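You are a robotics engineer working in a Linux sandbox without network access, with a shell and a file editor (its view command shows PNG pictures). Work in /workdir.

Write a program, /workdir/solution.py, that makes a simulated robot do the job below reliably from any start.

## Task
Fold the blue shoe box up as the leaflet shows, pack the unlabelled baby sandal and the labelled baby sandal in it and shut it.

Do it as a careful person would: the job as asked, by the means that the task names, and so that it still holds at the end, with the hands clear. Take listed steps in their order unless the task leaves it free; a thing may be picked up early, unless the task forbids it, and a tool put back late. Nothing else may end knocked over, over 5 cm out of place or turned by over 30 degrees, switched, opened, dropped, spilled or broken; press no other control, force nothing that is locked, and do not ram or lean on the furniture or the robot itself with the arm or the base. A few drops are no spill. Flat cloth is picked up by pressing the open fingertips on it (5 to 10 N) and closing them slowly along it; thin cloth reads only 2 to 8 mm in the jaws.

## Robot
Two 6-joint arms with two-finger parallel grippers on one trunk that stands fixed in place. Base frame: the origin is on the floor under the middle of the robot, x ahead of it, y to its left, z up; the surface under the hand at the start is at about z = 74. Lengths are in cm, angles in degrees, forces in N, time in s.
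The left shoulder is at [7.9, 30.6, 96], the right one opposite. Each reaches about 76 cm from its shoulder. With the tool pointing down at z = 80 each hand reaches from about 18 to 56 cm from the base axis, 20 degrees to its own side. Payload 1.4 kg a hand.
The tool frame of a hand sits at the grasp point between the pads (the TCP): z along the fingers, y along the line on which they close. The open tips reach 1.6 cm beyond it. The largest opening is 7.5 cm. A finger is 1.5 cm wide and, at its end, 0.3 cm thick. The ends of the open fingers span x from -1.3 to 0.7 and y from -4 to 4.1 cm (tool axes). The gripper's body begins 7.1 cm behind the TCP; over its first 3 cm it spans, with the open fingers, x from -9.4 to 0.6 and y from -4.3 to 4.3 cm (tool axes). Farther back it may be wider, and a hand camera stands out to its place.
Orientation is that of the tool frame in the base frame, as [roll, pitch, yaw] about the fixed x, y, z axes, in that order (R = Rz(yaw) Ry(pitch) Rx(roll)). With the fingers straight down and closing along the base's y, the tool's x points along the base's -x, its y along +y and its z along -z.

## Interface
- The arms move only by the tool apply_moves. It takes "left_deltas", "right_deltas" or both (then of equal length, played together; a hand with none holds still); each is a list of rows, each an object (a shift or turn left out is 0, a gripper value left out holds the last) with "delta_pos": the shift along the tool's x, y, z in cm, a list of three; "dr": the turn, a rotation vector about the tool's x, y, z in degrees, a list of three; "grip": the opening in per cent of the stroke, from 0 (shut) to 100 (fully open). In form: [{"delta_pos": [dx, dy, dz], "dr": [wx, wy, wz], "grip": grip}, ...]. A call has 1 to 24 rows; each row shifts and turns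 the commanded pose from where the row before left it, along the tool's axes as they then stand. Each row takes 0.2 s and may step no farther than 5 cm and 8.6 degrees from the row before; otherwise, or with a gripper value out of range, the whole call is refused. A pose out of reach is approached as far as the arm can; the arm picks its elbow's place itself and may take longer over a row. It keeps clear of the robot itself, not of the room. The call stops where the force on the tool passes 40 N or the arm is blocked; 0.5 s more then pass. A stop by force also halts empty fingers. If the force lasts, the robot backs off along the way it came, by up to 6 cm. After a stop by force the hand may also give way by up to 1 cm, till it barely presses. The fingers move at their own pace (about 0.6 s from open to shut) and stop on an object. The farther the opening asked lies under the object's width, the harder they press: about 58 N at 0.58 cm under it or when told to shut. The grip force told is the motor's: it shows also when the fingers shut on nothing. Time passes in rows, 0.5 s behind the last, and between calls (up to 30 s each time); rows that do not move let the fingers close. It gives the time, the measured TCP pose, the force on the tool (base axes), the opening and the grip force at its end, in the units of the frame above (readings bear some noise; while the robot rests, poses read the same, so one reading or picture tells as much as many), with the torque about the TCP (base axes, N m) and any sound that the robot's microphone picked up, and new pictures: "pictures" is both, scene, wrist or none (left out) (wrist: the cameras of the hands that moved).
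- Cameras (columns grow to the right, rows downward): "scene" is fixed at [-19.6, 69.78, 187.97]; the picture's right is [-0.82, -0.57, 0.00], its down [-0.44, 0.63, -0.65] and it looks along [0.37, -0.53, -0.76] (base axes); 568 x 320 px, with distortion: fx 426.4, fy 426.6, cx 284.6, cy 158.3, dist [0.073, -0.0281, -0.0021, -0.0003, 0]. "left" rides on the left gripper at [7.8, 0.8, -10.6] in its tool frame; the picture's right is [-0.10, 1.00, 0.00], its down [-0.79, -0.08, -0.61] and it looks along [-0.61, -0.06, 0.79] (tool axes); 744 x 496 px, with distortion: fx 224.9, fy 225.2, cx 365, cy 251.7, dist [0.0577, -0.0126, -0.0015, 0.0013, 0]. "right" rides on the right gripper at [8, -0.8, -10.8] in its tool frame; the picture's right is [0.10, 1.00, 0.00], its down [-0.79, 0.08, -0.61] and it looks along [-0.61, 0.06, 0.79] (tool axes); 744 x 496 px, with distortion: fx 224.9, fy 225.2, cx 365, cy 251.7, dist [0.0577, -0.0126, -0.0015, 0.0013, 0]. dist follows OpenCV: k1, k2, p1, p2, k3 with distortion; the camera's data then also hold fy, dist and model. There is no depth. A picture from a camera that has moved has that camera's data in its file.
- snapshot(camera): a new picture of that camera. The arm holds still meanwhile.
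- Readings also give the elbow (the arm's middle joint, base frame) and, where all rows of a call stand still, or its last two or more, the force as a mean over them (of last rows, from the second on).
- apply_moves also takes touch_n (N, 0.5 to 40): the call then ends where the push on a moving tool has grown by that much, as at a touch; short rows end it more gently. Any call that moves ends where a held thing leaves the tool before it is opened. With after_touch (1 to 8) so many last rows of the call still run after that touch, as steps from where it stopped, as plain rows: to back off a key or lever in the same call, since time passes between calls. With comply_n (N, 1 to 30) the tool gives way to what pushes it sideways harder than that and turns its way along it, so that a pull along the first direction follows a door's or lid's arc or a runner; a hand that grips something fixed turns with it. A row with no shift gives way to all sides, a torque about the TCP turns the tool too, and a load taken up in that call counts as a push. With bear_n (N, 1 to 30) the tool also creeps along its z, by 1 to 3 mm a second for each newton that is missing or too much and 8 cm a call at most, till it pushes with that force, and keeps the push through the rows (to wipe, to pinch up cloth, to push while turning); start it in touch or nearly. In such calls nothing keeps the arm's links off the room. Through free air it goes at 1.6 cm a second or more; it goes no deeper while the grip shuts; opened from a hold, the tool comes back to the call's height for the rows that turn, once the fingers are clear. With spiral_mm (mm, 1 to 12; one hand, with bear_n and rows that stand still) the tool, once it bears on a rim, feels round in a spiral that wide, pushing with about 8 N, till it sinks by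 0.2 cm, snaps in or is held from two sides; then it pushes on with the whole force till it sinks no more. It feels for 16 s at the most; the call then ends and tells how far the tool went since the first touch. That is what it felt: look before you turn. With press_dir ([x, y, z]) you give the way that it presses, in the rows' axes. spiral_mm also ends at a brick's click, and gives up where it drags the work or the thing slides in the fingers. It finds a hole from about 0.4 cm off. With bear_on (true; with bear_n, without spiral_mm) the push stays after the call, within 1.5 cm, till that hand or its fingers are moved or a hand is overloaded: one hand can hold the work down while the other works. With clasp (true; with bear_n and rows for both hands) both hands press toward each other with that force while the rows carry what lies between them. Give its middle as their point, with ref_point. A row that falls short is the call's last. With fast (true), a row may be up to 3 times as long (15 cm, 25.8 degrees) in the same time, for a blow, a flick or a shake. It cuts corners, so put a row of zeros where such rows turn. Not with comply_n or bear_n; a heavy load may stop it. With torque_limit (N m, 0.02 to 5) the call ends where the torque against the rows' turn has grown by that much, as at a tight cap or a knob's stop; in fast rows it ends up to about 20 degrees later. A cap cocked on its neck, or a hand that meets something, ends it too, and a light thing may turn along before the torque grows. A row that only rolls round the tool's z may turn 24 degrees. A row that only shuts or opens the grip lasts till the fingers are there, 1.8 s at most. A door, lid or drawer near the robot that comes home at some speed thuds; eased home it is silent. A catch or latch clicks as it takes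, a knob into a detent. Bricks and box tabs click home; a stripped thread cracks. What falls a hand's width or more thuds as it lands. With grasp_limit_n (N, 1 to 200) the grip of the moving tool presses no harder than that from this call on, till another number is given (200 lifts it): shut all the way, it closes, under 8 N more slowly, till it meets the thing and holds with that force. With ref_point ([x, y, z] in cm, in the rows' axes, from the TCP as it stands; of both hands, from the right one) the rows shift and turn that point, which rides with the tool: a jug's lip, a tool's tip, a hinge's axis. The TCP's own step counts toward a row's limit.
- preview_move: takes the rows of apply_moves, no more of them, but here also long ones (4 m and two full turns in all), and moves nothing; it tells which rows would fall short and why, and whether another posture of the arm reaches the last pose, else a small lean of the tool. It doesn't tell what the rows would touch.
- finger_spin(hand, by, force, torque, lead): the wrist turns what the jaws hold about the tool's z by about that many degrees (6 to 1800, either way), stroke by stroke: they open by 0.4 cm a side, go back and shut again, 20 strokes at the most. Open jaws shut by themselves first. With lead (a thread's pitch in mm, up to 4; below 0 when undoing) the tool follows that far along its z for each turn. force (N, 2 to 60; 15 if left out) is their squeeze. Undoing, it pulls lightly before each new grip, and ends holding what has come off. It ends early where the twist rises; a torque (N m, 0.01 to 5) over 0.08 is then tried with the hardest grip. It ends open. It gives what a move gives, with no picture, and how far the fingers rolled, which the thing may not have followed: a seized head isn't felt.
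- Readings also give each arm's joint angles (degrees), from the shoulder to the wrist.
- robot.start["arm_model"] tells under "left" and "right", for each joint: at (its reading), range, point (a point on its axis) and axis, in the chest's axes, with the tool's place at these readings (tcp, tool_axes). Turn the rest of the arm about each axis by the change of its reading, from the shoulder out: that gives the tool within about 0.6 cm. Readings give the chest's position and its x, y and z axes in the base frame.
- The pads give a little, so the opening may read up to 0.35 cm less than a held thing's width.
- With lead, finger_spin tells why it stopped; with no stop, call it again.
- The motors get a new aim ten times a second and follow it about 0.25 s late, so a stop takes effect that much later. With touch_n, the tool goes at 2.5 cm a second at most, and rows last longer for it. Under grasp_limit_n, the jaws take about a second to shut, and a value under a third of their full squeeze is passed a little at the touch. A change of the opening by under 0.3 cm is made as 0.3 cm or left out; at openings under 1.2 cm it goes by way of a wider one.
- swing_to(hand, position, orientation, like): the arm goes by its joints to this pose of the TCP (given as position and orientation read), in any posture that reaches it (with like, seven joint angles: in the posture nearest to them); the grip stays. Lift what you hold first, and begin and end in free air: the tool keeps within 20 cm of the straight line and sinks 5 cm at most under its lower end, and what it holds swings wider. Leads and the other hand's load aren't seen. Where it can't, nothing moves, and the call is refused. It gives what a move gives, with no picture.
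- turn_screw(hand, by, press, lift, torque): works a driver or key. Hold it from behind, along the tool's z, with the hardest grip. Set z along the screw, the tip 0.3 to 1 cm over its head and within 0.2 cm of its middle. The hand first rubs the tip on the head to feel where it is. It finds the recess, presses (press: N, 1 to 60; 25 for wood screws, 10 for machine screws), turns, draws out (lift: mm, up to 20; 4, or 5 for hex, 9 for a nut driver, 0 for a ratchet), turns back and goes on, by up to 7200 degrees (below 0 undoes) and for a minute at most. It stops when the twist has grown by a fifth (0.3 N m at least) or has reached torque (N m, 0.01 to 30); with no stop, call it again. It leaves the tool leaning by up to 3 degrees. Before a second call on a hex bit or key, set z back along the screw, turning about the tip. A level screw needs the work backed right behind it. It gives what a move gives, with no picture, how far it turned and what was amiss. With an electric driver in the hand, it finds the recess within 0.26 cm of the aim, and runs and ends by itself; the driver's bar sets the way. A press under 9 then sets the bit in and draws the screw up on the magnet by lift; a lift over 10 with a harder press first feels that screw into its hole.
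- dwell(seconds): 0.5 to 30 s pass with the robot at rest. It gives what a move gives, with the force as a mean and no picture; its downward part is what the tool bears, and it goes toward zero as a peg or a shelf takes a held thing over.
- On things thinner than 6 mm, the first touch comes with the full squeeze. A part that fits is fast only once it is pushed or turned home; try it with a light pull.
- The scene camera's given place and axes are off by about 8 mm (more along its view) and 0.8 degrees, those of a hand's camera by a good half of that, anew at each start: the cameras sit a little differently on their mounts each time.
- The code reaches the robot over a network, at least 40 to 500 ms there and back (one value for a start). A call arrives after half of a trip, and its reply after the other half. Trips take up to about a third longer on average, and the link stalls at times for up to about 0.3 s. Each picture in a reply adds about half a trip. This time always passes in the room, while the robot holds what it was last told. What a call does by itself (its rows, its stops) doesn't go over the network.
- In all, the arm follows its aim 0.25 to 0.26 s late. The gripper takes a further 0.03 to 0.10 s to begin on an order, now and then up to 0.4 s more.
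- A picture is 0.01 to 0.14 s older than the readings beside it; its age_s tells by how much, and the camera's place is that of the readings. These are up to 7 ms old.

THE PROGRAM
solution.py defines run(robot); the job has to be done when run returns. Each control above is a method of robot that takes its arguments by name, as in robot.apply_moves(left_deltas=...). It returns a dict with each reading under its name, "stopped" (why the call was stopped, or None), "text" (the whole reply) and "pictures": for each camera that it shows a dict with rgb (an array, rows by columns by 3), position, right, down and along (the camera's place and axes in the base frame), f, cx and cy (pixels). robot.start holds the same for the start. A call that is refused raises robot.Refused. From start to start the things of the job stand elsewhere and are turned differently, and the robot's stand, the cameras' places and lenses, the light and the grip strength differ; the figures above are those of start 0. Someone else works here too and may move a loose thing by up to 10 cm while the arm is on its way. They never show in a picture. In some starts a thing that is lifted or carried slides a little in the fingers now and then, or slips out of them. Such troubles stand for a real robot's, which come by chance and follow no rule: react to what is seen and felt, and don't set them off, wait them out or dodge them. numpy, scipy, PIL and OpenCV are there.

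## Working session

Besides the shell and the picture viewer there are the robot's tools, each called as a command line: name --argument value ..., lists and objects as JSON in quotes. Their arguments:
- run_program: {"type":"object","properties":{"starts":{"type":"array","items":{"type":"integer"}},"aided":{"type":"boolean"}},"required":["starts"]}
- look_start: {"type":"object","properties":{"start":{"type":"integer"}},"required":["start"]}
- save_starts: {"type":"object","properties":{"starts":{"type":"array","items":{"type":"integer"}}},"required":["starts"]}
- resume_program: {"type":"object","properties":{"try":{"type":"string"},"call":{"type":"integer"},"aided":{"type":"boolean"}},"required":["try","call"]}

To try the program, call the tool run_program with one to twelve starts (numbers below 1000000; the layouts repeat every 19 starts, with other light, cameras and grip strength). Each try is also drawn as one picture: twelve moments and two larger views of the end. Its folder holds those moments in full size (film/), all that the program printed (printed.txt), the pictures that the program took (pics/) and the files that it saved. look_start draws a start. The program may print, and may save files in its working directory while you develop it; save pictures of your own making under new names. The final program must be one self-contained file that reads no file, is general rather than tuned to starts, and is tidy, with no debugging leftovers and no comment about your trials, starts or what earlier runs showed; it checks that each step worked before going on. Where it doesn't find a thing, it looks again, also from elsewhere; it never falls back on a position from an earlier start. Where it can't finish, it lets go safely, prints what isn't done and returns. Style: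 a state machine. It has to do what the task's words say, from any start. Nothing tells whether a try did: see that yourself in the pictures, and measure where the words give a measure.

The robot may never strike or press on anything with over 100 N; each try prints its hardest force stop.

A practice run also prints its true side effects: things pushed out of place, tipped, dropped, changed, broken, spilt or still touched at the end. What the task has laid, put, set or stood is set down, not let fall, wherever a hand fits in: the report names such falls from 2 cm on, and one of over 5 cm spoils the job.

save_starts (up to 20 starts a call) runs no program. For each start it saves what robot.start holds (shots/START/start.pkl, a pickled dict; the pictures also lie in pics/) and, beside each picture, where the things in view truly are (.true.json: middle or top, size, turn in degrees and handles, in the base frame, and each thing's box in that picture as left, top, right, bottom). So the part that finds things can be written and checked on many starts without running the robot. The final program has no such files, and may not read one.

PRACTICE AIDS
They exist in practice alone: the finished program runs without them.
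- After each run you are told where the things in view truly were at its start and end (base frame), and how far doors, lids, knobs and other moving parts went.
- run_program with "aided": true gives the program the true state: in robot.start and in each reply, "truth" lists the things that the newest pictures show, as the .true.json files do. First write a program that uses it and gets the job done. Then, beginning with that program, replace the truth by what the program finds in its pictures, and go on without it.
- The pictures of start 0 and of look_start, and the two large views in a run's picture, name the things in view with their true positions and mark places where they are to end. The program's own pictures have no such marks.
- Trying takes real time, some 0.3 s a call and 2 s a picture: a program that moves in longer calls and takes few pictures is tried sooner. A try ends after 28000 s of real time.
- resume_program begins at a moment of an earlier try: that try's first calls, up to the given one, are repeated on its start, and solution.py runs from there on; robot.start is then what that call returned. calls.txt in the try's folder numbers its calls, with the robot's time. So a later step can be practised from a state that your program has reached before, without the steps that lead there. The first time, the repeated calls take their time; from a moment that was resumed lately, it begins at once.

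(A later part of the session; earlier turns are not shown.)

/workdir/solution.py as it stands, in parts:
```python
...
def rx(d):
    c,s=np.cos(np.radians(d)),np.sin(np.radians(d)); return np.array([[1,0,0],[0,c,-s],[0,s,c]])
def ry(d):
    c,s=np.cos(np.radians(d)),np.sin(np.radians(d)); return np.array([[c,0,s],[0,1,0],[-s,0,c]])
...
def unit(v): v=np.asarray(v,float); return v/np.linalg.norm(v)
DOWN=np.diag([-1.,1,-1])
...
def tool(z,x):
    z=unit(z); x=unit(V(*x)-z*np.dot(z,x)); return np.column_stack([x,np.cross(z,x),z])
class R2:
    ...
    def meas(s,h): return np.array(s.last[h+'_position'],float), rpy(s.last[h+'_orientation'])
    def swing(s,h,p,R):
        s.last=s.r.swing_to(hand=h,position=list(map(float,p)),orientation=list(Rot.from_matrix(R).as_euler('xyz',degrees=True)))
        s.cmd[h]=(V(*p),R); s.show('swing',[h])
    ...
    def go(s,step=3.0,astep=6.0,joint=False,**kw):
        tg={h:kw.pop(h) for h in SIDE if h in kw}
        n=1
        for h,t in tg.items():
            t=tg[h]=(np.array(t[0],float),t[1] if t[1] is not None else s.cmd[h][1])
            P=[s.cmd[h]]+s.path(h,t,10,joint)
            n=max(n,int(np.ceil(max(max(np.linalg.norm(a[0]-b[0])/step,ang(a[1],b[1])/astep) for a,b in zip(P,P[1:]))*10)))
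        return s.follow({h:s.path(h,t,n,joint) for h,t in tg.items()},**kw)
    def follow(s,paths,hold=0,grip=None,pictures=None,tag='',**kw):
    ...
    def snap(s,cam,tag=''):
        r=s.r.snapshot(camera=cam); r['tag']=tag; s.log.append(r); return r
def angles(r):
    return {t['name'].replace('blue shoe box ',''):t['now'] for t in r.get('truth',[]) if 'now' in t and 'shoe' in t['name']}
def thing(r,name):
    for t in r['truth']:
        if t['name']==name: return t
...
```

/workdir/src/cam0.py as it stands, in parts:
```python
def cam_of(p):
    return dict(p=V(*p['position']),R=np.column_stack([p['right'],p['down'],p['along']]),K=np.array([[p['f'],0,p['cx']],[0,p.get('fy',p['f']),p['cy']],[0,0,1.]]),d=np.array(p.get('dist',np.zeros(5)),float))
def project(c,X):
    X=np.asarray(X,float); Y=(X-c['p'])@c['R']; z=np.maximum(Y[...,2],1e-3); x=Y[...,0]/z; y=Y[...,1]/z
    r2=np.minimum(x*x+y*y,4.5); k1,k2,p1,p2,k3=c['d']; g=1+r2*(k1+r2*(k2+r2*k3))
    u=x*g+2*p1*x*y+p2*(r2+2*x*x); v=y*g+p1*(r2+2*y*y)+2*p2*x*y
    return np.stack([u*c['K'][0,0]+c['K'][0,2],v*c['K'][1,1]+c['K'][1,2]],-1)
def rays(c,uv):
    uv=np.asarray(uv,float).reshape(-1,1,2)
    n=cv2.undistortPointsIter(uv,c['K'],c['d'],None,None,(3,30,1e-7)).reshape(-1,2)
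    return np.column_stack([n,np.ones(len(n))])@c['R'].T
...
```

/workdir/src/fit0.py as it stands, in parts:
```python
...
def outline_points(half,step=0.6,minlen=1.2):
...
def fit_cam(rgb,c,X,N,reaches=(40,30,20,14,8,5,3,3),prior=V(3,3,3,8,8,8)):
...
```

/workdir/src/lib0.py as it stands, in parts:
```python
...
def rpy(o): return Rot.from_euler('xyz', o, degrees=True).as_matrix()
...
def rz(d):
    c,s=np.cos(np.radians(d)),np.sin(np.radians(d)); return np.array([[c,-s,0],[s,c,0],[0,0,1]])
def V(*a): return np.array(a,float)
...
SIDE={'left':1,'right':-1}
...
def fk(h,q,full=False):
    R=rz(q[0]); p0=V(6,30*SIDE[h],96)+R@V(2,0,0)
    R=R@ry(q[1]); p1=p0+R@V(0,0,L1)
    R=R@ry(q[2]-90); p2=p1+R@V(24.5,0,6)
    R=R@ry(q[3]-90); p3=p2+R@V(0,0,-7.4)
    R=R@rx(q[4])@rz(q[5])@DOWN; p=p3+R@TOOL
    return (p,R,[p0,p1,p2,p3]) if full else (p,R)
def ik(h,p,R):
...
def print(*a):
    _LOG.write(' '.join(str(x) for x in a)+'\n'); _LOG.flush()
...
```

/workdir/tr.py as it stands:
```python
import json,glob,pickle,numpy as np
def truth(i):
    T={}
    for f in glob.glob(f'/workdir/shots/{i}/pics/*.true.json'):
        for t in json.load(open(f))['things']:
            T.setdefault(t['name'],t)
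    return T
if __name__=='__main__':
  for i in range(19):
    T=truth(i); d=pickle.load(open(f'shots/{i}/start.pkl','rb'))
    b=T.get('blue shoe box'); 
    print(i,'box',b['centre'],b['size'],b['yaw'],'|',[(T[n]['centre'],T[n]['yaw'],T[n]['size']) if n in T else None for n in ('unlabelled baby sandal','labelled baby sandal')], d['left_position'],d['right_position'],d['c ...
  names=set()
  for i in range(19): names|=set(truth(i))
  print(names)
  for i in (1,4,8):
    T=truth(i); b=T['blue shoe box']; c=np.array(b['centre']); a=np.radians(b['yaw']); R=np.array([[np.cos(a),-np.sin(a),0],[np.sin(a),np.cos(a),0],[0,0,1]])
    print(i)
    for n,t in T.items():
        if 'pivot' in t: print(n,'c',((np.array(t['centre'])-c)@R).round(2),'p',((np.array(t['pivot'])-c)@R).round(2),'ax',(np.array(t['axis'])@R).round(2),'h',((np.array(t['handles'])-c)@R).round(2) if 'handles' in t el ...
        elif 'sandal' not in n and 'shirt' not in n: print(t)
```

run_program --starts '[15,13]' --aided true

```text
start 15: the program ran to its end; ended at 142 s after 45 calls; force stops 0; side effects: none; picture: runs/006_start15/film.png
truly, at the start (base frame, cm): blue shoe box middle [36.0, -11.9, 74.1], turned 2.0 degrees; unlabelled baby sandal middle [31.0, 37.4, 76.6], turned -78.0 degrees; blue shoe box inside top [36.0, -11.7, 74.2], turned 2.0 degrees; labelled baby sandal middle [30.4, -47.1, 76.6], turned 114.0 degrees; folded child t-shirt middle [35.1, 60.8, 79.1], turned -90.0 degrees; blue shoe box lid flap middle [34.5, 23.9, 74.1], turned to 0.0 degrees (shut 90.0, open 0.0); folded child t-shirt middle [35.3, 61.5, 77.1], turned -89.0 degrees; folded child t-shirt middle [34.1, 60.9, 75.0], turned -91.0 degrees; tape dispenser middle [-7.0, -73.0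, 99.6], turned -160.0 degrees; blue shoe box lid middle [35.0, 12.5, 74.1], turned to -0.0 degrees (shut 90.0, open 0.0); blue shoe box left lid wing middle [24.1, 12.4, 74.1], turned to -0.0 degrees (shut 90.0, open 0.0); blue shoe box inner wall middle [36.8, -31.4, 74.1], turned to -0.0 degrees (shut 90.0, open 0.0); blue shoe box left front ear middle [24.5, -24.1, 74.1], turned to -0.0 degrees (shut 90.0, open 0.0); blue shoe box wall top middle [36.6, -27.9, 74.1], turned to -0.0 degrees (shut 90.0, open 0.0); blue shoe box right lid wing middle [45.8, 13.3, 74.1], turned to 0.0 degrees (shut 90.0, open 0.0); blue shoe box front wall middle [36.5, -24.3, 74.1], turned to -0.0 degrees (shut 90.0, open 0.0)
truly, at the end (base frame, cm): blue shoe box middle [36.0, -11.9, 74.1], turned 2.0 degrees; unlabelled baby sandal middle [31.0, 37.4, 76.6], turned -78.0 degrees; blue shoe box inside top [36.0, -11.7, 74.2], turned 2.0 degrees; labelled baby sandal middle [30.4, -47.1, 76.6], turned 114.0 degrees; blue shoe box inner wall middle [36.8, -31.4, 74.1], turned to -0.0 degrees (shut 90.0, open 0.0); blue shoe box wall top middle [36.6, -27.9, 74.1], turned to -0.0 degrees (shut 90.0, open 0.0); blue shoe box lid flap middle [34.5, 23.9, 74.1], turned to 0.0 degrees (shut 90.0, open 0.0); folded child t-shirt middle [35.1, 60.8, 79.1], turned -90.0 degrees; blue shoe box left front ear middle [24.5, -24.1, 74.1], turned to -0.0 degrees (shut 90.0, open 0.0); blue shoe box front wall middle [36.5, -24.3, 74.1], turned to -0.0 degrees (shut 90.0, open 0.0); blue shoe box right front ear middle [48.4, -23.1, 74.1], turned to -0.0 degrees (shut 90.0, open 0.0); blue shoe box lid middle [35.0, 12.5, 74.1], turned to -0.0 degrees (shut 90.0, open 0.0); blue shoe box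 left lid wing middle [24.1, 12.4, 74.1], turned to -0.0 degrees (shut 90.0, open 0.0); blue shoe box left side middle [24.0, -12.3, 74.1], turned to -0.0 degrees (shut 90.0, open 0.0); blue shoe box right lid wing middle [45.8, 13.3, 74.1], turned to 0.0 degrees (shut 90.0, open 0.0); blue shoe box right side middle [47.9, -11.4, 74.1], turned to -0.0 degrees (shut 90.0, open 0.0)
truly, parts that move: blue shoe box lid flap turns from 90 (shut) to 0 (open) degrees: 0 at the start, 0 to 0 on the way, 0 at the end; blue shoe box lid turns from 90 (shut) to 0 (open) degrees: -0 at the start, -0 to -0 on the way, -0 at the end; blue shoe box left lid wing turns from 90 (shut) to 0 (open) degrees: -0 at the start, -0 to -0 on the way, -0 at the end; blue shoe box inner wall turns from 90 (shut) to 0 (open) degrees: -0 at the start, -0 to -0 on the way, -0 at the end; blue shoe box left front ear turns from 90 (shut) to 0 (open) degrees: -0 at the start, -0 to -0 on the way, -0 at the end; blue shoe box wall top turns from 90 (shut) to 0 (open) degrees: -0 at the start, -0 to -0 on the way, -0 at the end; blue shoe box right lid wing turns from 90 (shut) to 0 (open) degrees: 0 at the start, 0 to 0 on the way, 0 at the end; blue shoe box front wall turns from 90 (shut) to 0 (open) degrees: -0 at the start, -0 to -0 on the way, -0 at the end

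start 13: the program ran to its end; ended at 133 s after 45 calls; force stops 0; side effects: none; picture: runs/006_start13/film.png
truly, at the start (base frame, cm): blue shoe box middle [36.5, -8.3, 74.1], turned -9.0 degrees; unlabelled baby sandal middle [31.1, 33.9, 76.6], turned 117.0 degrees; blue shoe box inside top [36.5, -8.1, 74.2], turned -9.0 degrees; labelled baby sandal middle [47.8, -47.5, 76.6], turned -140.0 degrees; folded child t-shirt middle [35.1, 55.8, 79.1], turned -90.0 degrees; folded child t-shirt middle [35.3, 56.5, 77.1], turned -89.0 degrees; folded child t-shirt middle [34.1, 55.9, 75.0], turned -91.0 degrees; blue shoe box lid flap middle [42.1, 27.2, 74.1], turned to 0.0 degrees (shut 90.0, open 0.0); blue shoe box inner wall middle [33.5, -27.6, 74.1], turned to -0.0 degrees (shut 90.0, open 0.0); blue shoe box left lid wing middle [29.7, 17.9, 74.1], turned to -0.0 degrees (shut 90.0, open 0.0); blue shoe box wall top middle [34.0, -24.1, 74.1], turned to -0.0 degrees (shut 90.0, open 0.0); blue shoe box lid middle [40.3, 15.8, 74.1], turned to -0.0 degrees (shut 90.0, open 0.0); blue shoe box front wall middle [34.6, -20.5, 74.1], turned to -0.0 degrees (shut 90.0, open 0.0); blue shoe box left front ear middle [22.9, -18.0, 74.1], turned to -0.0 degrees (shut 90.0, open 0.0); blue shoe box right lid wing middle [51.1, 14.5, 74.1], turned to 0.0 degrees (shut 90.0, open 0.0); blue shoe box right front ear middle [46.5, -21.7, 74.1], turned to -0.0 degrees (shut 90.0, open 0.0)
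truly, at the end (base frame, cm): blue shoe box middle [36.5, -8.3, 74.1], turned -9.0 degrees; unlabelled baby sandal middle [31.1, 33.9, 76.6], turned 117.0 degrees; blue shoe box inside top [36.5, -8.1, 74.2], turned -9.0 degrees; labelled baby sandal middle [47.8, -47.5, 76.6], turned -140.0 degrees; folded child t-shirt middle [35.1, 55.8, 79.1], turned -90.0 degrees; blue shoe box inner wall middle [33.5, -27.6, 74.1], turned to -0.0 degrees (shut 90.0, open 0.0); folded child t-shirt middle [35.3, 56.5, 77.1], turned -89.0 degrees; folded child t-shirt middle [34.1, 55.9, 75.0], turned -91.0 degrees; blue shoe box wall top middle [34.0, -24.1, 74.1], turned to -0.0 degrees (shut 90.0, open 0.0); blue shoe box lid flap middle [42.1, 27.2, 74.1], turned to 0.0 degrees (shut 90.0, open 0.0); blue shoe box front wall middle [34.6, -20.5, 74.1], turned to -0.0 degrees (shut 90.0, open 0.0); blue shoe box left lid wing middle [29.7, 17.9, 74.1], turned to -0.0 degrees (shut 90.0, open 0.0); blue shoe box left front ear middle [22.9, -18.0, 74.1], turned to -0.0 degrees (shut 90.0, open 0.0); blue shoe box right front ear middle [46.5, -21.7, 74.1], turned to -0.0 degrees (shut 90.0, open 0.0); blue shoe box lid middle [40.3, 15.8, 74.1], turned to -0.0 degrees (shut 90.0, open 0.0); blue shoe box right lid wing middle [51.1, 14.5, 74.1], turned to 0.0 degrees (shut 90.0, open 0.0)
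truly, parts that move: blue shoe box lid flap turns from 90 (shut) to 0 (open) degrees: 0 at the start, 0 to 0 on the way, 0 at the end; blue shoe box inner wall turns from 90 (shut) to 0 (open) degrees: -0 at the start, -0 to -0 on the way, -0 at the end; blue shoe box left lid wing turns from 90 (shut) to 0 (open) degrees: -0 at the start, -0 to -0 on the way, -0 at the end; blue shoe box wall top turns from 90 (shut) to 0 (open) degrees: -0 at the start, -0 to -0 on the way, -0 at the end; blue shoe box lid turns from 90 (shut) to 0 (open) degrees: -0 at the start, -0 to -0 on the way, -0 at the end; blue shoe box front wall turns from 90 (shut) to 0 (open) degrees: -0 at the start, -0 to -0 on the way, -0 at the end; blue shoe box left front ear turns from 90 (shut) to 0 (open) degrees: -0 at the start, -0 to -0 on the way, -0 at the end; blue shoe box right lid wing turns from 90 (shut) to 0 (open) degrees: 0 at the start, 0 to 0 on the way, 0 at the end
```

```bash
cd /workdir; cat > dev.py <<'E'
def _load(*names):
    for f in names: exec(open(f'/workdir/src/{f}.py').read().split('\n_LOG=')[0],globals())
_load('lib0','cam0','fit0')
from scipy.optimize import least_squares
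from tr import truth
YAW=[16.11,20.29,162.32,18.34,29.19,9.3,-27.7,25.69,35.79,-7.92,31.99,13.72,-8.57,-8.93,-3.43,2.29,23.7,-27.79,24.37]
E
cat > t.py <<'E'
from dev import *
X0,N0,I=outline_points(HALF)
out={}
for run,st in (('006_start15',15),('006_start13',13),('004_start4',4)):
  L=pickle.load(open(f'runs/{run}/log.pkl','rb')); R=rz(YAW[st]); C=V(*truth(st)['blue shoe box']['centre'][:2],74.17)
  for h in SIDE:
    D=[]
    for r in L:
      if h in r['pictures']:
        p=r['pictures'][h]; c=cam_of(p)
        c2,inf=fit_cam(p['rgb'],c,C+X0@R.T,N0@R.T)
        pt,Rt=V(*r[h+'_position']),rpy(r[h+'_orientation'])
        if inf['n']>90 and inf['rms']<0.8: D.append((ik(h,pt,Rt),pt,Rt,c,c2,inf,ik(h,*r['cmd'][h])))
    out[run,h]=D; print(run,h,len(D))
pickle.dump(out,open('cal.pkl','wb'))
E
python3 t.py 2>/dev/null
cat > t2.py <<'E'
from dev import *
out=pickle.load(open('cal.pkl','rb'))
def pred(h,x,q,pt,Rt,c,dq=0):
    p1,R1=fk(h,q+x[:6]+dq)
    return p1+R1@(Rt.T@(c['p']-pt)+x[6:9]), R1@Rot.from_rotvec(np.radians(x[9:12])).as_matrix()@Rt.T@c['R']
for (run,h),D in out.items():
  if len(D)<8: continue
  def res(x):
      o=[x[:6]/3,x[6:9]/.4,x[9:12]/.5]
      for q,pt,Rt,c,c2,inf,qc in D:
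          p,Rc=pred(h,x,q,pt,Rt,c); o+=[(p-c2['p'])/.1,np.degrees(Rot.from_matrix(Rc@c2['R'].T).as_rotvec())/.2]
      return np.concatenate(o)
  s=least_squares(res,np.zeros(12)); print(run,h,s.x); print('rms',(s.fun[12:].reshape(-1,6)*[.1,.1,.1,.2,.2,.2]).std(0))
  x=s.x; rows=[]
  for q,pt,Rt,c,c2,inf,qc in D:
      Rm=Rot.from_rotvec(np.radians(x[9:12])).as_matrix()@Rt.T@c['R']; R1=c2['R']@Rm.T; p1=c2['p']-R1@(Rt.T@(c['p']-pt)+x[6:9])
      pp,Rp=fk(h,q+x[:6])
      rows.append(np.concatenate([q,ik(h,p1,R1)-q-x[:6],qc-q,p1-pp]))
  rows=np.array(rows); print('tip rms',rows[:,18:].std(0),'dq rms',rows[:,6:12].std(0),'corr with lag',[round(np.corrcoef(rows[:,6+j],rows[:,12+j])[0,1],2) for j in range(6)])
  if run=='006_start15' and h=='right': print(rows[:,:18])
E
python3 t2.py
```

```text
006_start15 left 19
006_start15 right 20
006_start13 left 18
006_start13 right 19
004_start4 left 5
004_start4 right 6
006_start15 left [ 1.56  2.66 -2.72  3.59 -0.3  -0.5   0.05 -0.08 -0.06  0.17 -0.2   0.09]
rms [0.15 0.34 0.16 0.26 0.33 0.24]
tip rms [0.15 0.33 0.17] dq rms [0.35 1.02 2.25 1.33 0.26 0.5 ] corr with lag [np.float64(-0.61), np.float64(0.62), np.float64(0.68), np.float64(0.58), np.float64(-0.17), np.float64(0.05)]
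006_start15 right [ 1.23 -1.    2.83 -4.15 -2.6  -2.11  0.01  0.5  -1.   -0.45  0.42 -0.12]
rms [0.16 0.12 0.11 0.29 0.32 0.14]
tip rms [0.13 0.12 0.1 ] dq rms [0.2  0.54 0.94 0.69 0.29 0.2 ] corr with lag [np.float64(-0.38), np.float64(-0.56), np.float64(-0.41), np.float64(-0.25), np.float64(0.25), np.float64(-0.42)]
[[ 32.88  60.67  51.52  75.75  22.08 -62.47  -0.02  -0.9    2.09  -1.3   -0.04  -0.12   0.16   0.94  -1.45   0.65   0.17  -0.23]
 [ 26.15  38.16  91.72  41.42  -1.91  77.09   0.19   0.14  -0.19   0.19   0.13   0.02  -0.09  -0.5    0.16  -0.19  -0.12   0.27]
 [ 15.63  58.27  47.61  78.82  28.27  -7.67   0.03  -1.26   2.47  -1.28   0.19   0.15  -0.16   0.09   0.33   0.05   0.28  -0.24]
 [ 50.96  41.88  82.57  61.62 -17.16 -11.78   0.23   0.31  -0.24   0.27  -0.29  -0.41  -0.05  -0.19  -0.09  -0.13  -0.35   0.01]
 [ 15.89  10.49 107.02  60.81   1.02  45.89   0.11  -0.63   0.05   0.48   0.13  -0.26  -0.28   0.06  -0.76   0.78   0.1    0.22]
 [ 31.22  53.6   60.41  51.19  25.34 -58.13  -0.01  -0.58   1.07  -0.47  -0.51  -0.07  -0.05  -0.01   0.23  -0.6    0.27  -0.44]
 [  2.71  33.34  88.92  60.41  20.38   3.61  -0.2   -0.66   0.94  -0.59   0.34   0.09  -0.05  -0.66   0.41   0.26  -0.11   0.26]
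 [ 15.47  16.7  119.67  41.81  -3.6  -33.48  -0.48  -0.02  -0.04  -0.13   0.31   0.36   0.22  -0.44   0.27  -0.07  -0.05  -0.13]
 [ 16.14  20.61 121.05  21.08  22.17 -70.68  -0.19   0.24  -0.4    0.04   0.08   0.12   0.08   0.08   0.31  -0.33   0.06  -0.45]
 [ 30.97  30.97 105.16  55.44 -23.41  24.42  -0.07  -0.09   0.13  -0.41   0.18  -0.14   0.11   0.07  -0.01   0.12  -0.18   0.19]
 [ 35.53  45.7   73.77  66.66  -0.21  25.94   0.01  -0.06   0.18  -0.16  -0.04  -0.09   0.16   0.15   0.34  -0.21   0.25   0.23]
 [ 20.6   35.02  79.64  69.04  -2.09 -84.13  -0.18   0.98  -1.42   1.36   0.46   0.08  -0.2   -0.6    0.43   0.07  -0.17  -0.13]
 [ 53.09  36.26  80.48  38.56 -23.33  74.91   0.15  -0.11   0.08   0.24  -0.66  -0.23   0.03  -0.07   0.46  -0.31  -0.29   0.3 ]
 [ 15.48  51.05  73.99  66.19   7.89  24.37  -0.04  -0.57   1.22  -1.05   0.18   0.02  -0.17   0.46  -0.49   0.37   0.16  -0.38]
 [ 41.18  17.88 116.09  37.4  -10.45  32.2    0.38   0.27  -0.67   0.59  -0.33  -0.38  -0.2   -0.77   0.19   0.19  -0.12   0.41]
 [ 17.35  29.97 103.18  57.55  -5.7    9.7    0.16  -0.4    0.41  -0.51   0.22  -0.04  -0.19   0.3   -0.27   0.29   0.12  -0.22]
 [ 53.22  24.3  107.92  45.03 -30.47  28.69   0.21   0.54  -0.79   0.74  -0.33  -0.36   0.2   -0.37   0.11  -0.18  -0.28   0.27]
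 [ 25.16  36.29  94.    56.52  27.27 -51.65   0.31  -0.34   0.46  -0.64   0.03  -0.14  -0.23   0.18  -0.09   0.19   0.19   0.02]
 [ 57.65  42.88  84.32  46.92 -16.89  36.71  -0.17   0.59  -0.92   0.78  -0.01   0.13  -0.06  -0.09   0.44  -0.37   0.02   0.43]
 [  8.9   40.9   78.89  62.86  22.73 -46.64  -0.14   0.2   -0.17   0.34   0.34   0.23  -0.07  -0.35  -0.33   0.48   0.16  -0.2 ]]
006_start13 left [ 0.59  0.59 -0.42  1.19 -0.32  1.4  -0.48 -0.12  0.43  0.62 -0.23 -0.02]
rms [0.13 0.18 0.12 0.21 0.24 0.16]
tip rms [0.11 0.19 0.13] dq rms [0.18 0.48 0.99 0.65 0.2  0.21] corr with lag [np.float64(-0.67), np.float64(-0.05), np.float64(-0.02), np.float64(0.07), np.float64(-0.55), np.float64(-0.32)]
006_start13 right [-0.66 -0.15  1.28 -1.31  0.24 -1.92 -0.39  0.32  0.16  0.01 -0.11 -0.03]
rms [0.17 0.11 0.13 0.47 0.35 0.17]
tip rms [0.16 0.12 0.14] dq rms [0.21 0.54 0.89 0.64 0.32 0.21] corr with lag [np.float64(-0.1), np.float64(0.34), np.float64(0.56), np.float64(0.06), np.float64(-0.19), np.float64(-0.27)]
```

```bash
cd /workdir; cat > t2.py <<'E'
from dev import *
out=pickle.load(open('cal.pkl','rb'))
def grav(h,q):
    def U(q):
        p,R,(p0,p1,p2,p3)=fk(h,q,True)
        return 1.2*(p0[2]+p1[2])/2+1.0*(p1[2]+p2[2])/2+0.4*p2[2]+0.4*p3[2]+0.8*(p+R@V(-3.4,0,-10))[2]
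    return -np.array([(U(q+.1*e)-U(q-.1*e))/np.radians(.2) for e in np.eye(6)])*.0981
keys=[k for k in out]
F={}
for k in keys:
    F[k]=[]; qp=None
    for q,pt,Rt,c,c2,inf,qc in out[k]:
        mv=np.zeros(6) if qp is None else np.tanh((q-qp)/2); qp=q
        F[k].append((grav(k[1],q),mv))
print(np.array([f[0] for f in F[keys[0]]]).std(0),np.array([f[0] for f in F[keys[0]]]).mean(0))
def pred(h,x,q,pt,Rt,c,dq=0):
    p1,R1=fk(h,q+x[:6]+dq)
    return p1+R1@(Rt.T@(c['p']-pt)+x[6:9]), R1@Rot.from_rotvec(np.radians(x[9:12])).as_matrix()@Rt.T@c['R']
G0=np.mean([f[0] for k in keys for f in F[k]],0)
for use in ((0,0,0),(1,0,0),(0,1,0),(0,0,1),(1,1,0),(1,1,1)):
  def res(X):
    a,b,e=X[:6]*use[0],X[6:12]*use[1],X[12:18]*use[2]; o=[X[:18]/3]; o2=[]
    for i,k in enumerate(keys):
      x=X[18+12*i:30+12*i]; o+=[x[:6]/3,x[6:9]/.4,x[9:12]/.5]
      for (q,pt,Rt,c,c2,inf,qc),(g,mv) in zip(out[k],F[k]):
          p,Rc=pred(k[1],x,q,pt,Rt,c,a*(g-G0)+b*mv+e*np.tanh(g/.05)*V(0,0,0,1,1,1)); o2+=[(p-c2['p'])/.1,np.degrees(Rot.from_matrix(Rc@c2['R'].T).as_rotvec())/.2]
    return np.concatenate(o+o2)
  s=least_squares(res,np.zeros(18+12*len(keys)),loss='soft_l1',max_nfev=12)
  r=s.fun[18+12*len(keys):].reshape(-1,6)*[.1,.1,.1,.2,.2,.2]
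  print(use,round(s.cost),s.x[:18],1.48*np.median(np.abs(r),0))
E
time python3 t2.py
```

```text
[0.   1.15 0.35 0.21 0.15 0.02] [ 0.   10.79  5.02  0.15 -0.13  0.02]
(0, 0, 0) 428 [0. 0. 0. 0. 0. 0. 0. 0. 0. 0. 0. 0. 0. 0. 0. 0. 0. 0.] [0.19 0.15 0.13 0.31 0.24 0.17]
(1, 0, 0) 398 [ 0.    0.08  0.02  0.99  0.36  0.12 -0.    0.   -0.   -0.   -0.    0.   -0.   -0.   -0.   -0.    0.   -0.  ] [0.19 0.16 0.12 0.25 0.19 0.16]
(0, 1, 0) 420 [ 0.    0.    0.    0.    0.    0.   -0.05 -0.   -0.07 -0.19 -0.04 -0.02  0.    0.   -0.    0.    0.    0.  ] [0.19 0.16 0.13 0.32 0.22 0.16]
(0, 0, 1) 454 [0.   0.   0.   0.   0.   0.   0.   0.   0.   0.   0.   0.   0.   0.   0.   0.24 0.01 0.12] [0.23 0.18 0.15 0.3  0.19 0.18]
(1, 1, 0) 384 [ 0.    0.09  0.01  0.79  0.07  0.04 -0.05 -0.03 -0.01 -0.07 -0.05 -0.01  0.   -0.   -0.   -0.    0.    0.  ] [0.19 0.14 0.12 0.23 0.19 0.16]
(1, 1, 1) 413 [ 0.    0.09  0.    0.47  0.11 -0.01 -0.05 -0.03 -0.   -0.09 -0.06 -0.01  0.   -0.   -0.    0.09 -0.04  0.06] [0.2  0.14 0.12 0.24 0.19 0.19]
real	0m54.329s
user	1m0.379s
sys	0m0.064s
```

```bash
cd /workdir; cat > t.py <<'E'
from dev import *
L=pickle.load(open('runs/006_start13/log.pkl','rb')); rows=[]
for h in SIDE:
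    row=[]
    for w in (7.5,3.8,0):
        ims=[r['pictures'][h]['rgb'] for r in L if h in r['pictures'] and abs(r[h+'_width']-w)<.3]
        r=[r for r in L if h in r['pictures'] and abs(r[h+'_width']-w)<.3][0]
        im=np.max(ims,0)[195:395,200:560,::-1]; im=(255*(im/255.)**0.6).astype(np.uint8); im=cv2.resize(im,None,fx=2,fy=2,interpolation=cv2.INTER_CUBIC)
        c=cam_of(r['pictures'][h]); pt,Rt=V(*r[h+'_position']),rpy(r[h+'_orientation']); W=r[h+'_width']/2
        for s in (1,-1):
            for X in ((0,s*W,1.6),(0,s*W,0),(0.7,s*W,0),(-1.3,s*W,0),(0.6,s*W,-7.1)):
                u=(project(c,pt+Rt@V(*X))-[200,195])*2+.5; cv2.circle(im,tuple(int(a) for a in u),2,(0,0,255),-1)
        row.append(im)
    print(h,Rt.T@(c['p']-pt),[r[h+'_width'] for r in L if h in r['pictures']])
    rows.append(np.hstack(row))
cv2.imwrite('v/a.png',np.vstack(rows))
for i in range(0,19,3):
    d=pickle.load(open(f'shots/{i}/start.pkl','rb'))
    for h in SIDE:
        c=cam_of(d['pictures'][h]); pt,Rt=V(*d[h+'_position']),rpy(d[h+'_orientation']); print(i,h,Rt.T@(c['p']-pt),Rt.T@c['R'][:,2],c['K'][[0,1,0,1],[0,1,2,2]],c['d'],d['pictures'][h]['rgb'].shape)
E
python3 t.py
```

```text
left [  8.     0.76 -10.81] [7.5, 7.5, 7.5, 7.5, 7.5, 3.8, 3.8, 3.8, 3.8, 3.8, 0.0, 0.0, 0.0, 0.0, 0.0, 7.46, 7.46, 7.46, 7.46, 7.46]
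right [  8.02  -0.76 -10.79] [7.5, 7.5, 7.5, 7.5, 7.5, 3.8, 3.8, 3.8, 3.8, 3.8, 0.0, 0.0, 0.0, 0.0, 0.0, 7.5, 7.5, 7.5, 7.5, 7.5]
0 left [  7.88   0.76 -10.62] [-0.61 -0.06  0.79] [224.9 225.2 365.  251.7] [ 0.06 -0.01 -0.    0.    0.  ] (496, 744, 3)
0 right [  8.04  -0.84 -10.89] [-0.61  0.06  0.79] [224.9 225.2 365.  251.7] [ 0.06 -0.01 -0.    0.    0.  ] (496, 744, 3)
3 left [  8.     0.72 -10.82] [-0.61 -0.06  0.79] [224.9 225.2 365.  251.7] [ 0.06 -0.01 -0.    0.    0.  ] (496, 744, 3)
3 right [  7.95  -0.82 -10.86] [-0.61  0.06  0.79] [224.9 225.2 365.  251.7] [ 0.06 -0.01 -0.    0.    0.  ] (496, 744, 3)
6 left [  7.92   0.75 -10.82] [-0.61 -0.06  0.79] [224.9 225.2 365.  251.7] [ 0.06 -0.01 -0.    0.    0.  ] (496, 744, 3)
6 right [  7.92  -0.8  -10.86] [-0.61  0.06  0.79] [224.9 225.2 365.  251.7] [ 0.06 -0.01 -0.    0.    0.  ] (496, 744, 3)
9 left [  7.96   0.72 -10.81] [-0.61 -0.06  0.79] [224.9 225.2 365.  251.7] [ 0.06 -0.01 -0.    0.    0.  ] (496, 744, 3)
9 right [  7.96  -0.84 -10.83] [-0.61  0.06  0.79] [224.9 225.2 365.  251.7] [ 0.06 -0.01 -0.    0.    0.  ] (496, 744, 3)
12 left [  8.02   0.79 -10.83] [-0.61 -0.06  0.79] [224.9 225.2 365.  251.7] [ 0.06 -0.01 -0.    0.    0.  ] (496, 744, 3)
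12 right [  8.01  -0.8  -10.83] [-0.61  0.06  0.79] [224.9 225.2 365.  251.7] [ 0.06 -0.01 -0.    0.    0.  ] (496, 744, 3)
15 left [  8.     0.73 -10.82] [-0.61 -0.06  0.79] [224.9 225.2 365.  251.7] [ 0.06 -0.01 -0.    0.    0.  ] (496, 744, 3)
15 right [  7.99  -0.84 -10.85] [-0.61  0.06  0.79] [224.9 225.2 365.  251.7] [ 0.06 -0.01 -0.    0.    0.  ] (496, 744, 3)
18 left [  8.05   0.76 -10.78] [-0.61 -0.06  0.79] [224.9 225.2 365.  251.7] [ 0.06 -0.01 -0.    0.    0.  ] (496, 744, 3)
18 right [  8.02  -0.85 -10.85] [-0.61  0.06  0.79] [224.9 225.2 365.  251.7] [ 0.06 -0.01 -0.    0.    0.  ] (496, 744, 3)
```

View /workdir/v/a.png

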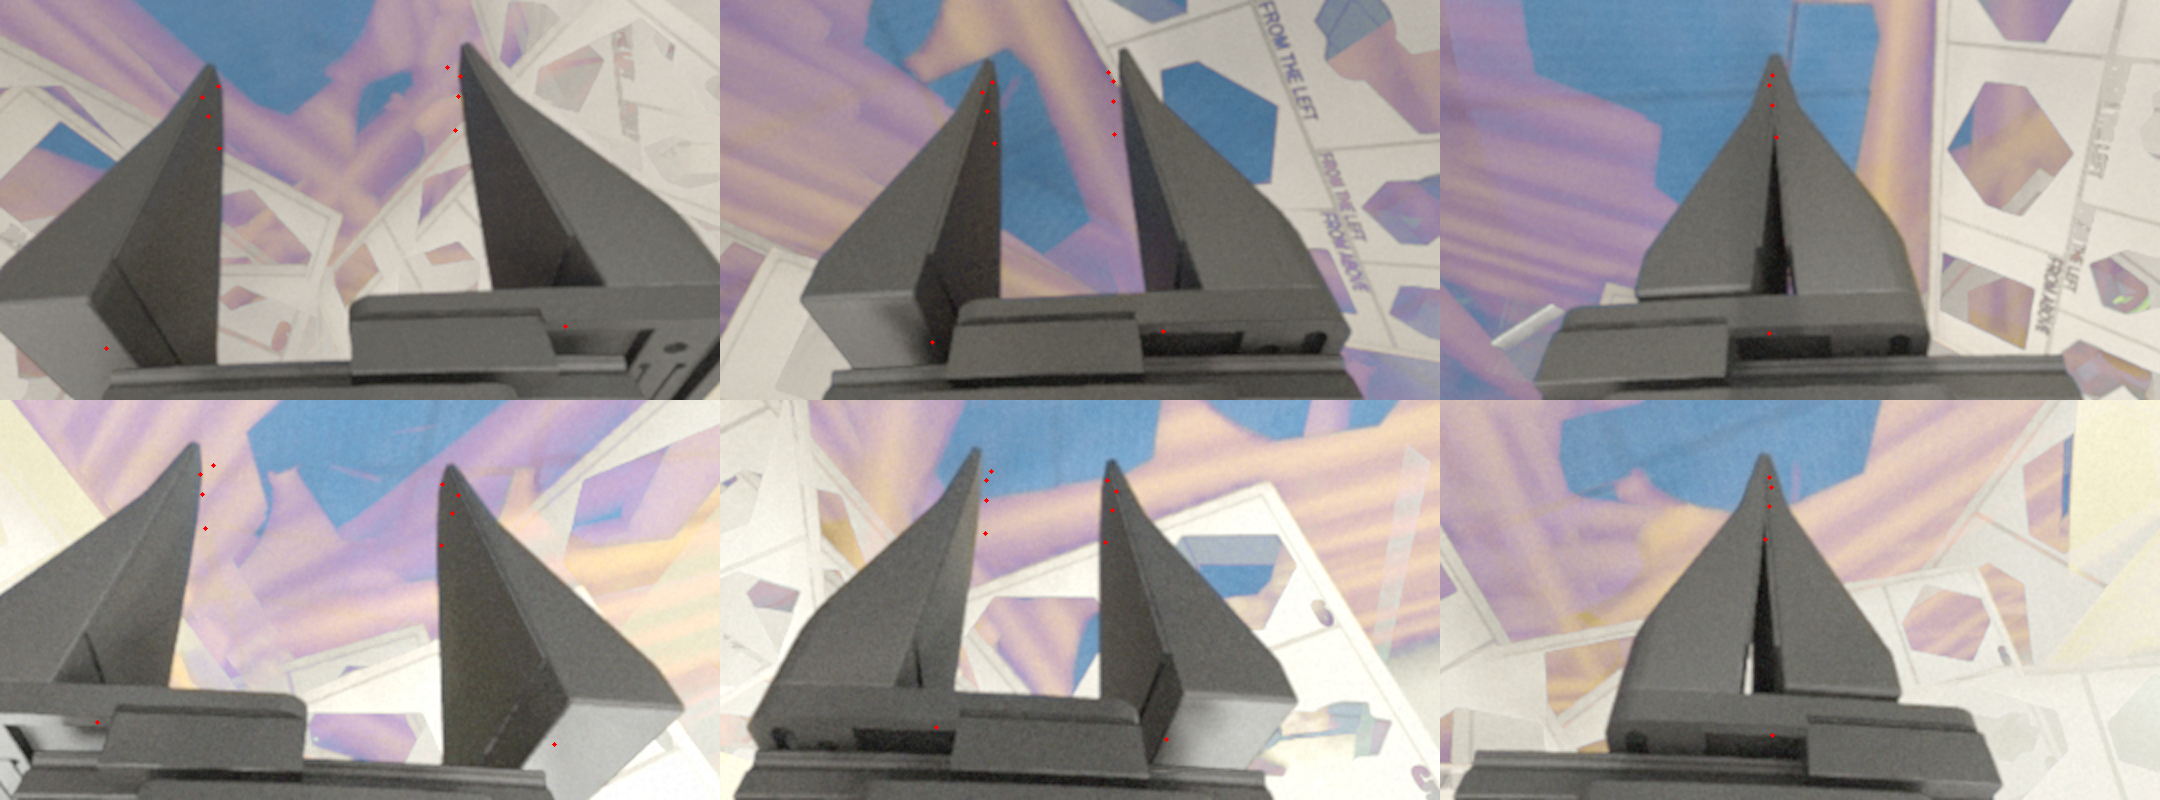

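```bash
cd /workdir; cat >> src/fit0.py <<'E'
def find_tip(bright,guess):
    x0,y0=int(guess[0])-24,int(guess[1])-24
    w=cv2.resize(cv2.GaussianBlur(bright[y0:y0+48,x0:x0+48].astype(np.float32),(0,0),0.6),None,fx=4,fy=4,interpolation=cv2.INTER_CUBIC)
    dark=np.percentile(w[-24:],12); back=cv2.dilate(cv2.medianBlur(np.clip(w,0,255).astype(np.uint8),9),np.ones((25,25))).astype(float)
    mask=(w<dark+np.maximum(0.5*(back-dark),14)).astype(np.uint8)
    n,lab,st,_=cv2.connectedComponentsWithStats(mask)
    ks=[k for k in range(1,n) if st[k,1]+st[k,3]==192 and st[k,4]>500]
    if not ks: return None
    k=max(ks,key=lambda k:st[k,4]); top=st[k,1]
    if not 8<top<160: return None
    ys,xs=np.nonzero(lab[top+4:top+24]==k)
    if not 200<len(xs)<900: return None
    return V(x0+(xs.mean()+.5)/4-.5,y0+top/4-.5)
E
cat > t.py <<'E'
from dev import *
def cam_tool(r,h):
    c=cam_of(r['pictures'][h]); pt,Rt=V(*r[h+'_position']),rpy(r[h+'_orientation']); return dict(c,p=Rt.T@(c['p']-pt),R=Rt.T@c['R'])
def tips(br,c,w):
    return [find_tip(br,project(c,V(0.6,s*(w/2+.15),1.6))) for s in (1,-1)]
for h in SIDE:
  A=[]
  for i in range(19):
    d=pickle.load(open(f'shots/{i}/start.pkl','rb')); c=cam_tool(d,h); t=tips(d['pictures'][h]['rgb'].max(2),c,7.5)
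    if t[0] is None or t[1] is None: print(i,h,t); continue
    r=rays(c,t); 
    s=least_squares(lambda k: r[0]*k[0]-r[1]*k[1]-V(0,7.8,0),[13,13]).x
    m=(r[0]*s[0]+r[1]*s[1])/2; A.append(np.concatenate([m,r[0]*s[0]-r[1]*s[1],c['p']]))
  A=np.array(A); print(h,len(A),A.mean(0),A.std(0),A.mean(0)[:3]+A.mean(0)[6:])
for run in ('006_start13','006_start15'):
  L=pickle.load(open(f'runs/{run}/log.pkl','rb'))
  for h in SIDE:
    print(np.array([cam_tool(r,h)['p'] for r in L if h in r['pictures']]).std(0))
    for w in (7.5,3.8):
        rs=[r for r in L if h in r['pictures'] and abs(r[h+'_width']-w)<.3]
        for k in range(0,len(rs),5):
            c=cam_tool(rs[k],h); w=rs[k][h+'_width']; t=tips(np.max([r['pictures'][h]['rgb'].max(2) for r in rs[k:k+5]],0),c,w); r=rays(c,t)
            s=least_squares(lambda k: r[0]*k[0]-r[1]*k[1]-V(0,w+.3,0),[13,13]).x
            print(run,h,w,np.array(t).ravel(),(r[0]*s[0]+r[1]*s[1])/2+c['p'],s)
E
python3 t.py
```

```text
1 left [array([426. , 219.5]), None]
3 left [None, array([296.2, 222.5])]
4 left [None, array([307.85, 225.  ])]
7 left [None, array([291.84, 230.  ])]
8 left [array([424.58, 226.75]), None]
10 left [None, array([302.25, 231.75])]
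14 left [None, array([299.92, 229.5 ])]
16 left [None, None]
left 11 [ -7.08  -0.66  12.21   0.02   7.8    0.01   7.97   0.78 -10.8 ] [0.3  0.31 0.53 0.07 0.   0.04 0.05 0.03 0.06] [0.89 0.11 1.42]
2 right [array([430.08, 225.75]), None]
right 18 [ -7.19   0.8   12.12   0.06   7.79   0.03   8.01  -0.79 -10.85] [0.48 0.3  0.65 0.19 0.03 0.12 0.05 0.05 0.03] [0.82 0.01 1.27]
[0.02 0.03 0.01]
006_start13 left 7.5 [434.01 216.   303.59 226.75] [1.23 0.25 0.97] [13.26 13.72]
006_start13 left 7.46 [433.68 216.   304.02 226.75] [1.21 0.23 0.97] [13.26 13.73]
006_start13 left 3.8 [402.12 218.5  333.35 223.  ] [1.28 0.29 0.95] [13.29 13.52]
[0.04 0.04 0.02]
006_start13 right 7.5 [425.64 226.75 294.92 215.75] [ 1.2  -0.29  0.9 ] [13.69 13.22]
006_start13 right 7.5 [425.68 226.5  295.34 215.5 ] [ 1.16 -0.26  0.93] [13.73 13.26]
006_start13 right 3.8 [395.79 224.25 326.81 218.25] [ 1.28 -0.3   0.83] [13.47 13.23]
[0.05 0.03 0.02]
006_start15 left 7.5 [429.83 221.   304.92 230.5 ] [0.61 0.08 1.29] [13.84 14.3 ]
006_start15 left 7.48 [429.75 221.   304.9  230.  ] [0.75 0.1  1.31] [13.82 14.27]
006_start15 left 3.8 [399.45 223.25 333.32 228.5 ] [0.71 0.16 1.15] [13.8  14.04]
[0.04 0.04 0.02]
006_start15 right 7.5 [416.28 226.5  293.86 215.25] [ 0.72 -0.71  1.69] [14.6  14.14]
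006_start15 right 7.5 [416.27 226.5  293.74 215.5 ] [ 0.77 -0.7   1.7 ] [14.6  14.13]
006_start15 right 3.8 [388.34 223.75 323.53 218.  ] [ 0.8  -0.66  1.55] [14.35 14.11]
```

```bash
cd /workdir; cat > src/cal0.py <<'E'
from scipy.optimize import least_squares
CARD=0.17
APEX=V(0.7,0.15,1.45)
def rotvec(d): return Rot.from_rotvec(np.radians(d)).as_matrix()
def turn_of(R): return np.degrees(Rot.from_matrix(R).as_rotvec())
def read_q(h,r): return ik(h,V(*r[h+'_position']),rpy(r[h+'_orientation']))
class Calib:
    def __init__(s,start):
        s.lens={}; s.x={h:np.zeros(12) for h in SIDE}; s.views=[]; s.places=[]; s.tips={h:None for h in SIDE}; s.bright={h:None for h in SIDE}; s.table=74.0
        for h in SIDE:
            c=cam_of(start['pictures'][h]); p,R=V(*start[h+'_position']),rpy(start[h+'_orientation'])
            s.lens[h]=dict(c,p=R.T@(c['p']-p),R=R.T@c['R'])
    def mount(s,h,x):
        c=s.lens[h]; return dict(c,p=c['p']+x[6:9],R=rotvec(x[9:12])@c['R'])
    def camera(s,h,q,x=None):
        x=s.x[h] if x is None else x
        p,R=fk(h,q+x[:6]); c=s.mount(h,x); return dict(c,p=p+R@c['p'],R=R@c['R'])
    def add(s,h,r):
        rgb=r['pictures'][h]['rgb']; q=read_q(h,r); pl=s.places[-1]; R=rz(pl[2]); O=V(pl[0],pl[1],s.table+CARD)
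        c=s.camera(h,q); X,N,_=outline_points(HALF)
        c2,inf=fit_cam(rgb,dict(c,p=R.T@(c['p']-O),R=R.T@c['R']),X,N)
        if r[h+'_width']>7.4: s.bright[h]=rgb.max(2) if s.bright[h] is None else np.maximum(s.bright[h],rgb.max(2))
        ok=inf['n']>70 and inf['rms']<0.9
        print('view',h,inf['n'],round(inf['rms'],2),inf['d'])
        if ok:
            W=np.linalg.inv(np.linalg.cholesky(4*np.linalg.inv(inf['H'])+np.diag(V(.15,.15,.12,.25,.25,.17)**2)))
            s.views.append((h,q,len(s.places)-1,c2['p'],c2['R'],W))
        return ok
    def apexes(s): return np.array([APEX*V(1,k,1)+V(0,k*3.75,0) for k in (1,-1)])
    def solve(s):
        for h in SIDE:
            if s.bright[h] is not None:
                t=[find_tip(s.bright[h],u) for u in project(s.lens[h],s.apexes())]
                s.tips[h]=None if t[0] is None or t[1] is None else np.array(t)
        prior=V(1.2,3,3,3.5,2,3.5,.45,.45,.45,.45,.45,.45)
        def res(z):
            x={'left':z[:12],'right':z[12:24]}; table=z[24]; pl=z[25:].reshape(-1,3)
            o=[x['left']/prior,x['right']/prior,[(table-74)/.3],((pl-s.places)/V(10,10,30)).ravel()]
            for h in SIDE:
                if s.tips[h] is not None: o.append((project(s.mount(h,x[h]),s.apexes())-s.tips[h]).ravel()/.4)
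            for h,q,k,p,R,W in s.views:
                c=s.camera(h,q,x[h]); B=rz(pl[k,2])
                o.append(W@np.concatenate([B.T@(c['p']-V(pl[k,0],pl[k,1],table+CARD))-p,turn_of(B.T@c['R']@R.T)]))
            return np.concatenate(o)
        z=least_squares(res,np.concatenate([s.x['left'],s.x['right'],[s.table],np.ravel(s.places)]),loss='soft_l1',f_scale=2,max_nfev=15)
        cost=z.cost; z=z.x
        s.x={'left':z[:12],'right':z[12:24]}; s.table=z[24]; s.places=list(z[25:].reshape(-1,3))
        print('calib',round(cost),len(s.views),'L',s.x['left'],'R',s.x['right'],round(s.table,2),s.places[-1],[s.tips[h] is not None for h in SIDE])
TIP=V(0.4,0,1.6)
def tipL(w): return V(0.4,w/2+.1,1.6)
def tipR(w): return V(0.4,-w/2-.1,1.6)
class R3(R2):
    """targets are true poses"""
    def setup(s,cal): s.cal=cal; s.fix={h:np.zeros(3) for h in SIDE}
    def to_cmd(s,h,p,R): return fk(h,ik(h,p-s.fix[h],R)-s.cal.x[h][:6])
    def to_true(s,h,p,R):
        p,R=fk(h,ik(h,p,R)+s.cal.x[h][:6]); return p+s.fix[h],R
    def now(s,h,pt=TIP):
        p,R=s.to_true(h,*s.meas(h)); return p+R@pt
    def aim(s,h,pt=TIP):
        p,R=s.to_true(h,*s.cmd[h]); return p+R@pt
    def to(s,h,p,R=None,pt=TIP,**kw):
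        R=s.to_true(h,*s.cmd[h])[1] if R is None else R
        return s.go(**{h:s.to_cmd(h,p-R@pt,R)},**kw)
    def via(s,h,pts,pt=TIP,**kw):
        return s.follow({h:[s.to_cmd(h,p-R@pt,R) for p,R in pts]},**kw)
def natural(h,p,tilt=0,lean=0,roll=0):
    psi=np.degrees(np.arctan2(p[1]-30*SIDE[h],p[0]-6)); return rz(psi)@ry(-tilt)@rx(lean)@rz(roll)@DOWN
def survey(m,cal):
    pl=cal.places[-1]; B=rz(pl[2]); O=V(pl[0],pl[1],74)
    for h in SIDE:
        for y,z,tilt,roll in ((8,19,5,0),(8,12,20,60),(0,10,10,-60),(16,10,0,10)):
            p=O+B@V(0,y,z); v=p-V(6,30*SIDE[h],0); v[2]=0; p=p+unit(v)*(min(np.linalg.norm(v)+5,44+tilt*.3)-np.linalg.norm(v))
            r=m.to(h,p,natural(h,p,tilt,0,roll),joint=True,hold=2,pictures='wrist',step=4.5,astep=8,grip=100,tag='survey'); cal.add(h,r)
        m.to(h,V(30,38*SIDE[h],94),DOWN,joint=True,step=4.5,astep=8)
    cal.solve()
def checkpoint(m,name,**extra):
    pickle.dump(dict(cmd=m.cmd,cal=m.cal.__dict__|{'bright':{h:None for h in SIDE}},fix=m.fix,time=m.last['time'],**extra),open(name+'.ck','wb')); print('CHECKPOINT',name,m.last['time'])
def begin(robot):
    m=R3(robot)
    if STATE:
        import base64; d=pickle.loads(base64.b64decode(STATE)); cal=Calib.__new__(Calib); cal.__dict__.update(d['cal']); m.setup(cal); m.cmd=d['cmd']; m.fix=d['fix']; m.extra=d
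    else:
        cal=Calib(robot.start); m.setup(cal)
        b=thing(robot.start,'blue shoe box'); cal.places.append(V(*b['centre'][:2],b['yaw']))
        for h in SIDE: m.swing(h,V(30,38*SIDE[h],95),DOWN)
        survey(m,cal); checkpoint(m,'survey')
    return m
E
cat > mk.py <<'E'
import sys,base64,pickle,re
exp=sys.argv[1]; state='None'
if len(sys.argv)>2:
    run,name=sys.argv[2:4]; b=open(f'runs/{run}/{name}.ck','rb').read(); state=repr(base64.b64encode(b).decode()); t=pickle.loads(b)['time']
    print([l.strip() for l in open(f'runs/{run}/calls.txt') if abs(float(l.split()[1])-t)<0.06])
open('solution.py','w').write(''.join(open(f'src/{f}.py').read() for f in ('lib0','cam0','fit0','cal0'))+f'STATE={state}\n'+open(f'src/{exp}.py').read())
E
cat > src/e2.py <<'E'
def run(robot):
    m=begin(robot); pl=m.cal.places[-1]; B=rz(pl[2]); O=V(pl[0],pl[1],m.cal.table)
    W=lambda *a: O+B@V(*a)
    def st(tag,h='right',pt=TIP):
        b=thing(m.last,'blue shoe box'); print('   ##',tag,'tip',B.T@(m.now(h,pt)-O),'aim',B.T@(m.aim(h,pt)-O),'F',m.last[h+'_contact_force'],b and (b['centre'],b['yaw']),{k:v for k,v in angles(m.last).items() if abs(v)>.2})
    p=W(0,3,3); m.to('left',p,natural('left',p,15),joint=True,grip=60,hold=1)
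    for z in (1,.6,.3,.1,-.1,-.3,-.5,-.7):
        m.to('left',W(0,3,z),hold=2); st('press','left')
    checkpoint(m,'hold')
    R=B@tool(V(0,.17,-1),V(0,1,0))
    m.to('right',W(0,-24.5,4),B@rx(25)@DOWN,pt=tipR(7.5),joint=True,grip=100,hold=1)
    pt=tipR(7.5)
    for z in (1,.5,.3,.1,-.1,-.3):
        m.to('right',W(0,-24.5,z),pt=pt,hold=2); st('press',pt=pt)
    m.snap('right')
    for y in (-23.5,-23,-22.6,-22.2,-21.8):
        m.to('right',W(0,y,-.2),pt=pt,hold=2); st('slide',pt=pt)
    m.snap('right')
    for z in (.2,.6,1,1.5,2,3):
        m.to('right',W(0,-21.8+z*.3,z),pt=pt,hold=1); st('lift',pt=pt)
    m.snap('right'); m.snap('scene')
    m.to('right',W(0,-27,3),pt=pt,hold=1); st('off',pt=pt)
E
python3 mk.py e2
```

```text
(no output)
```

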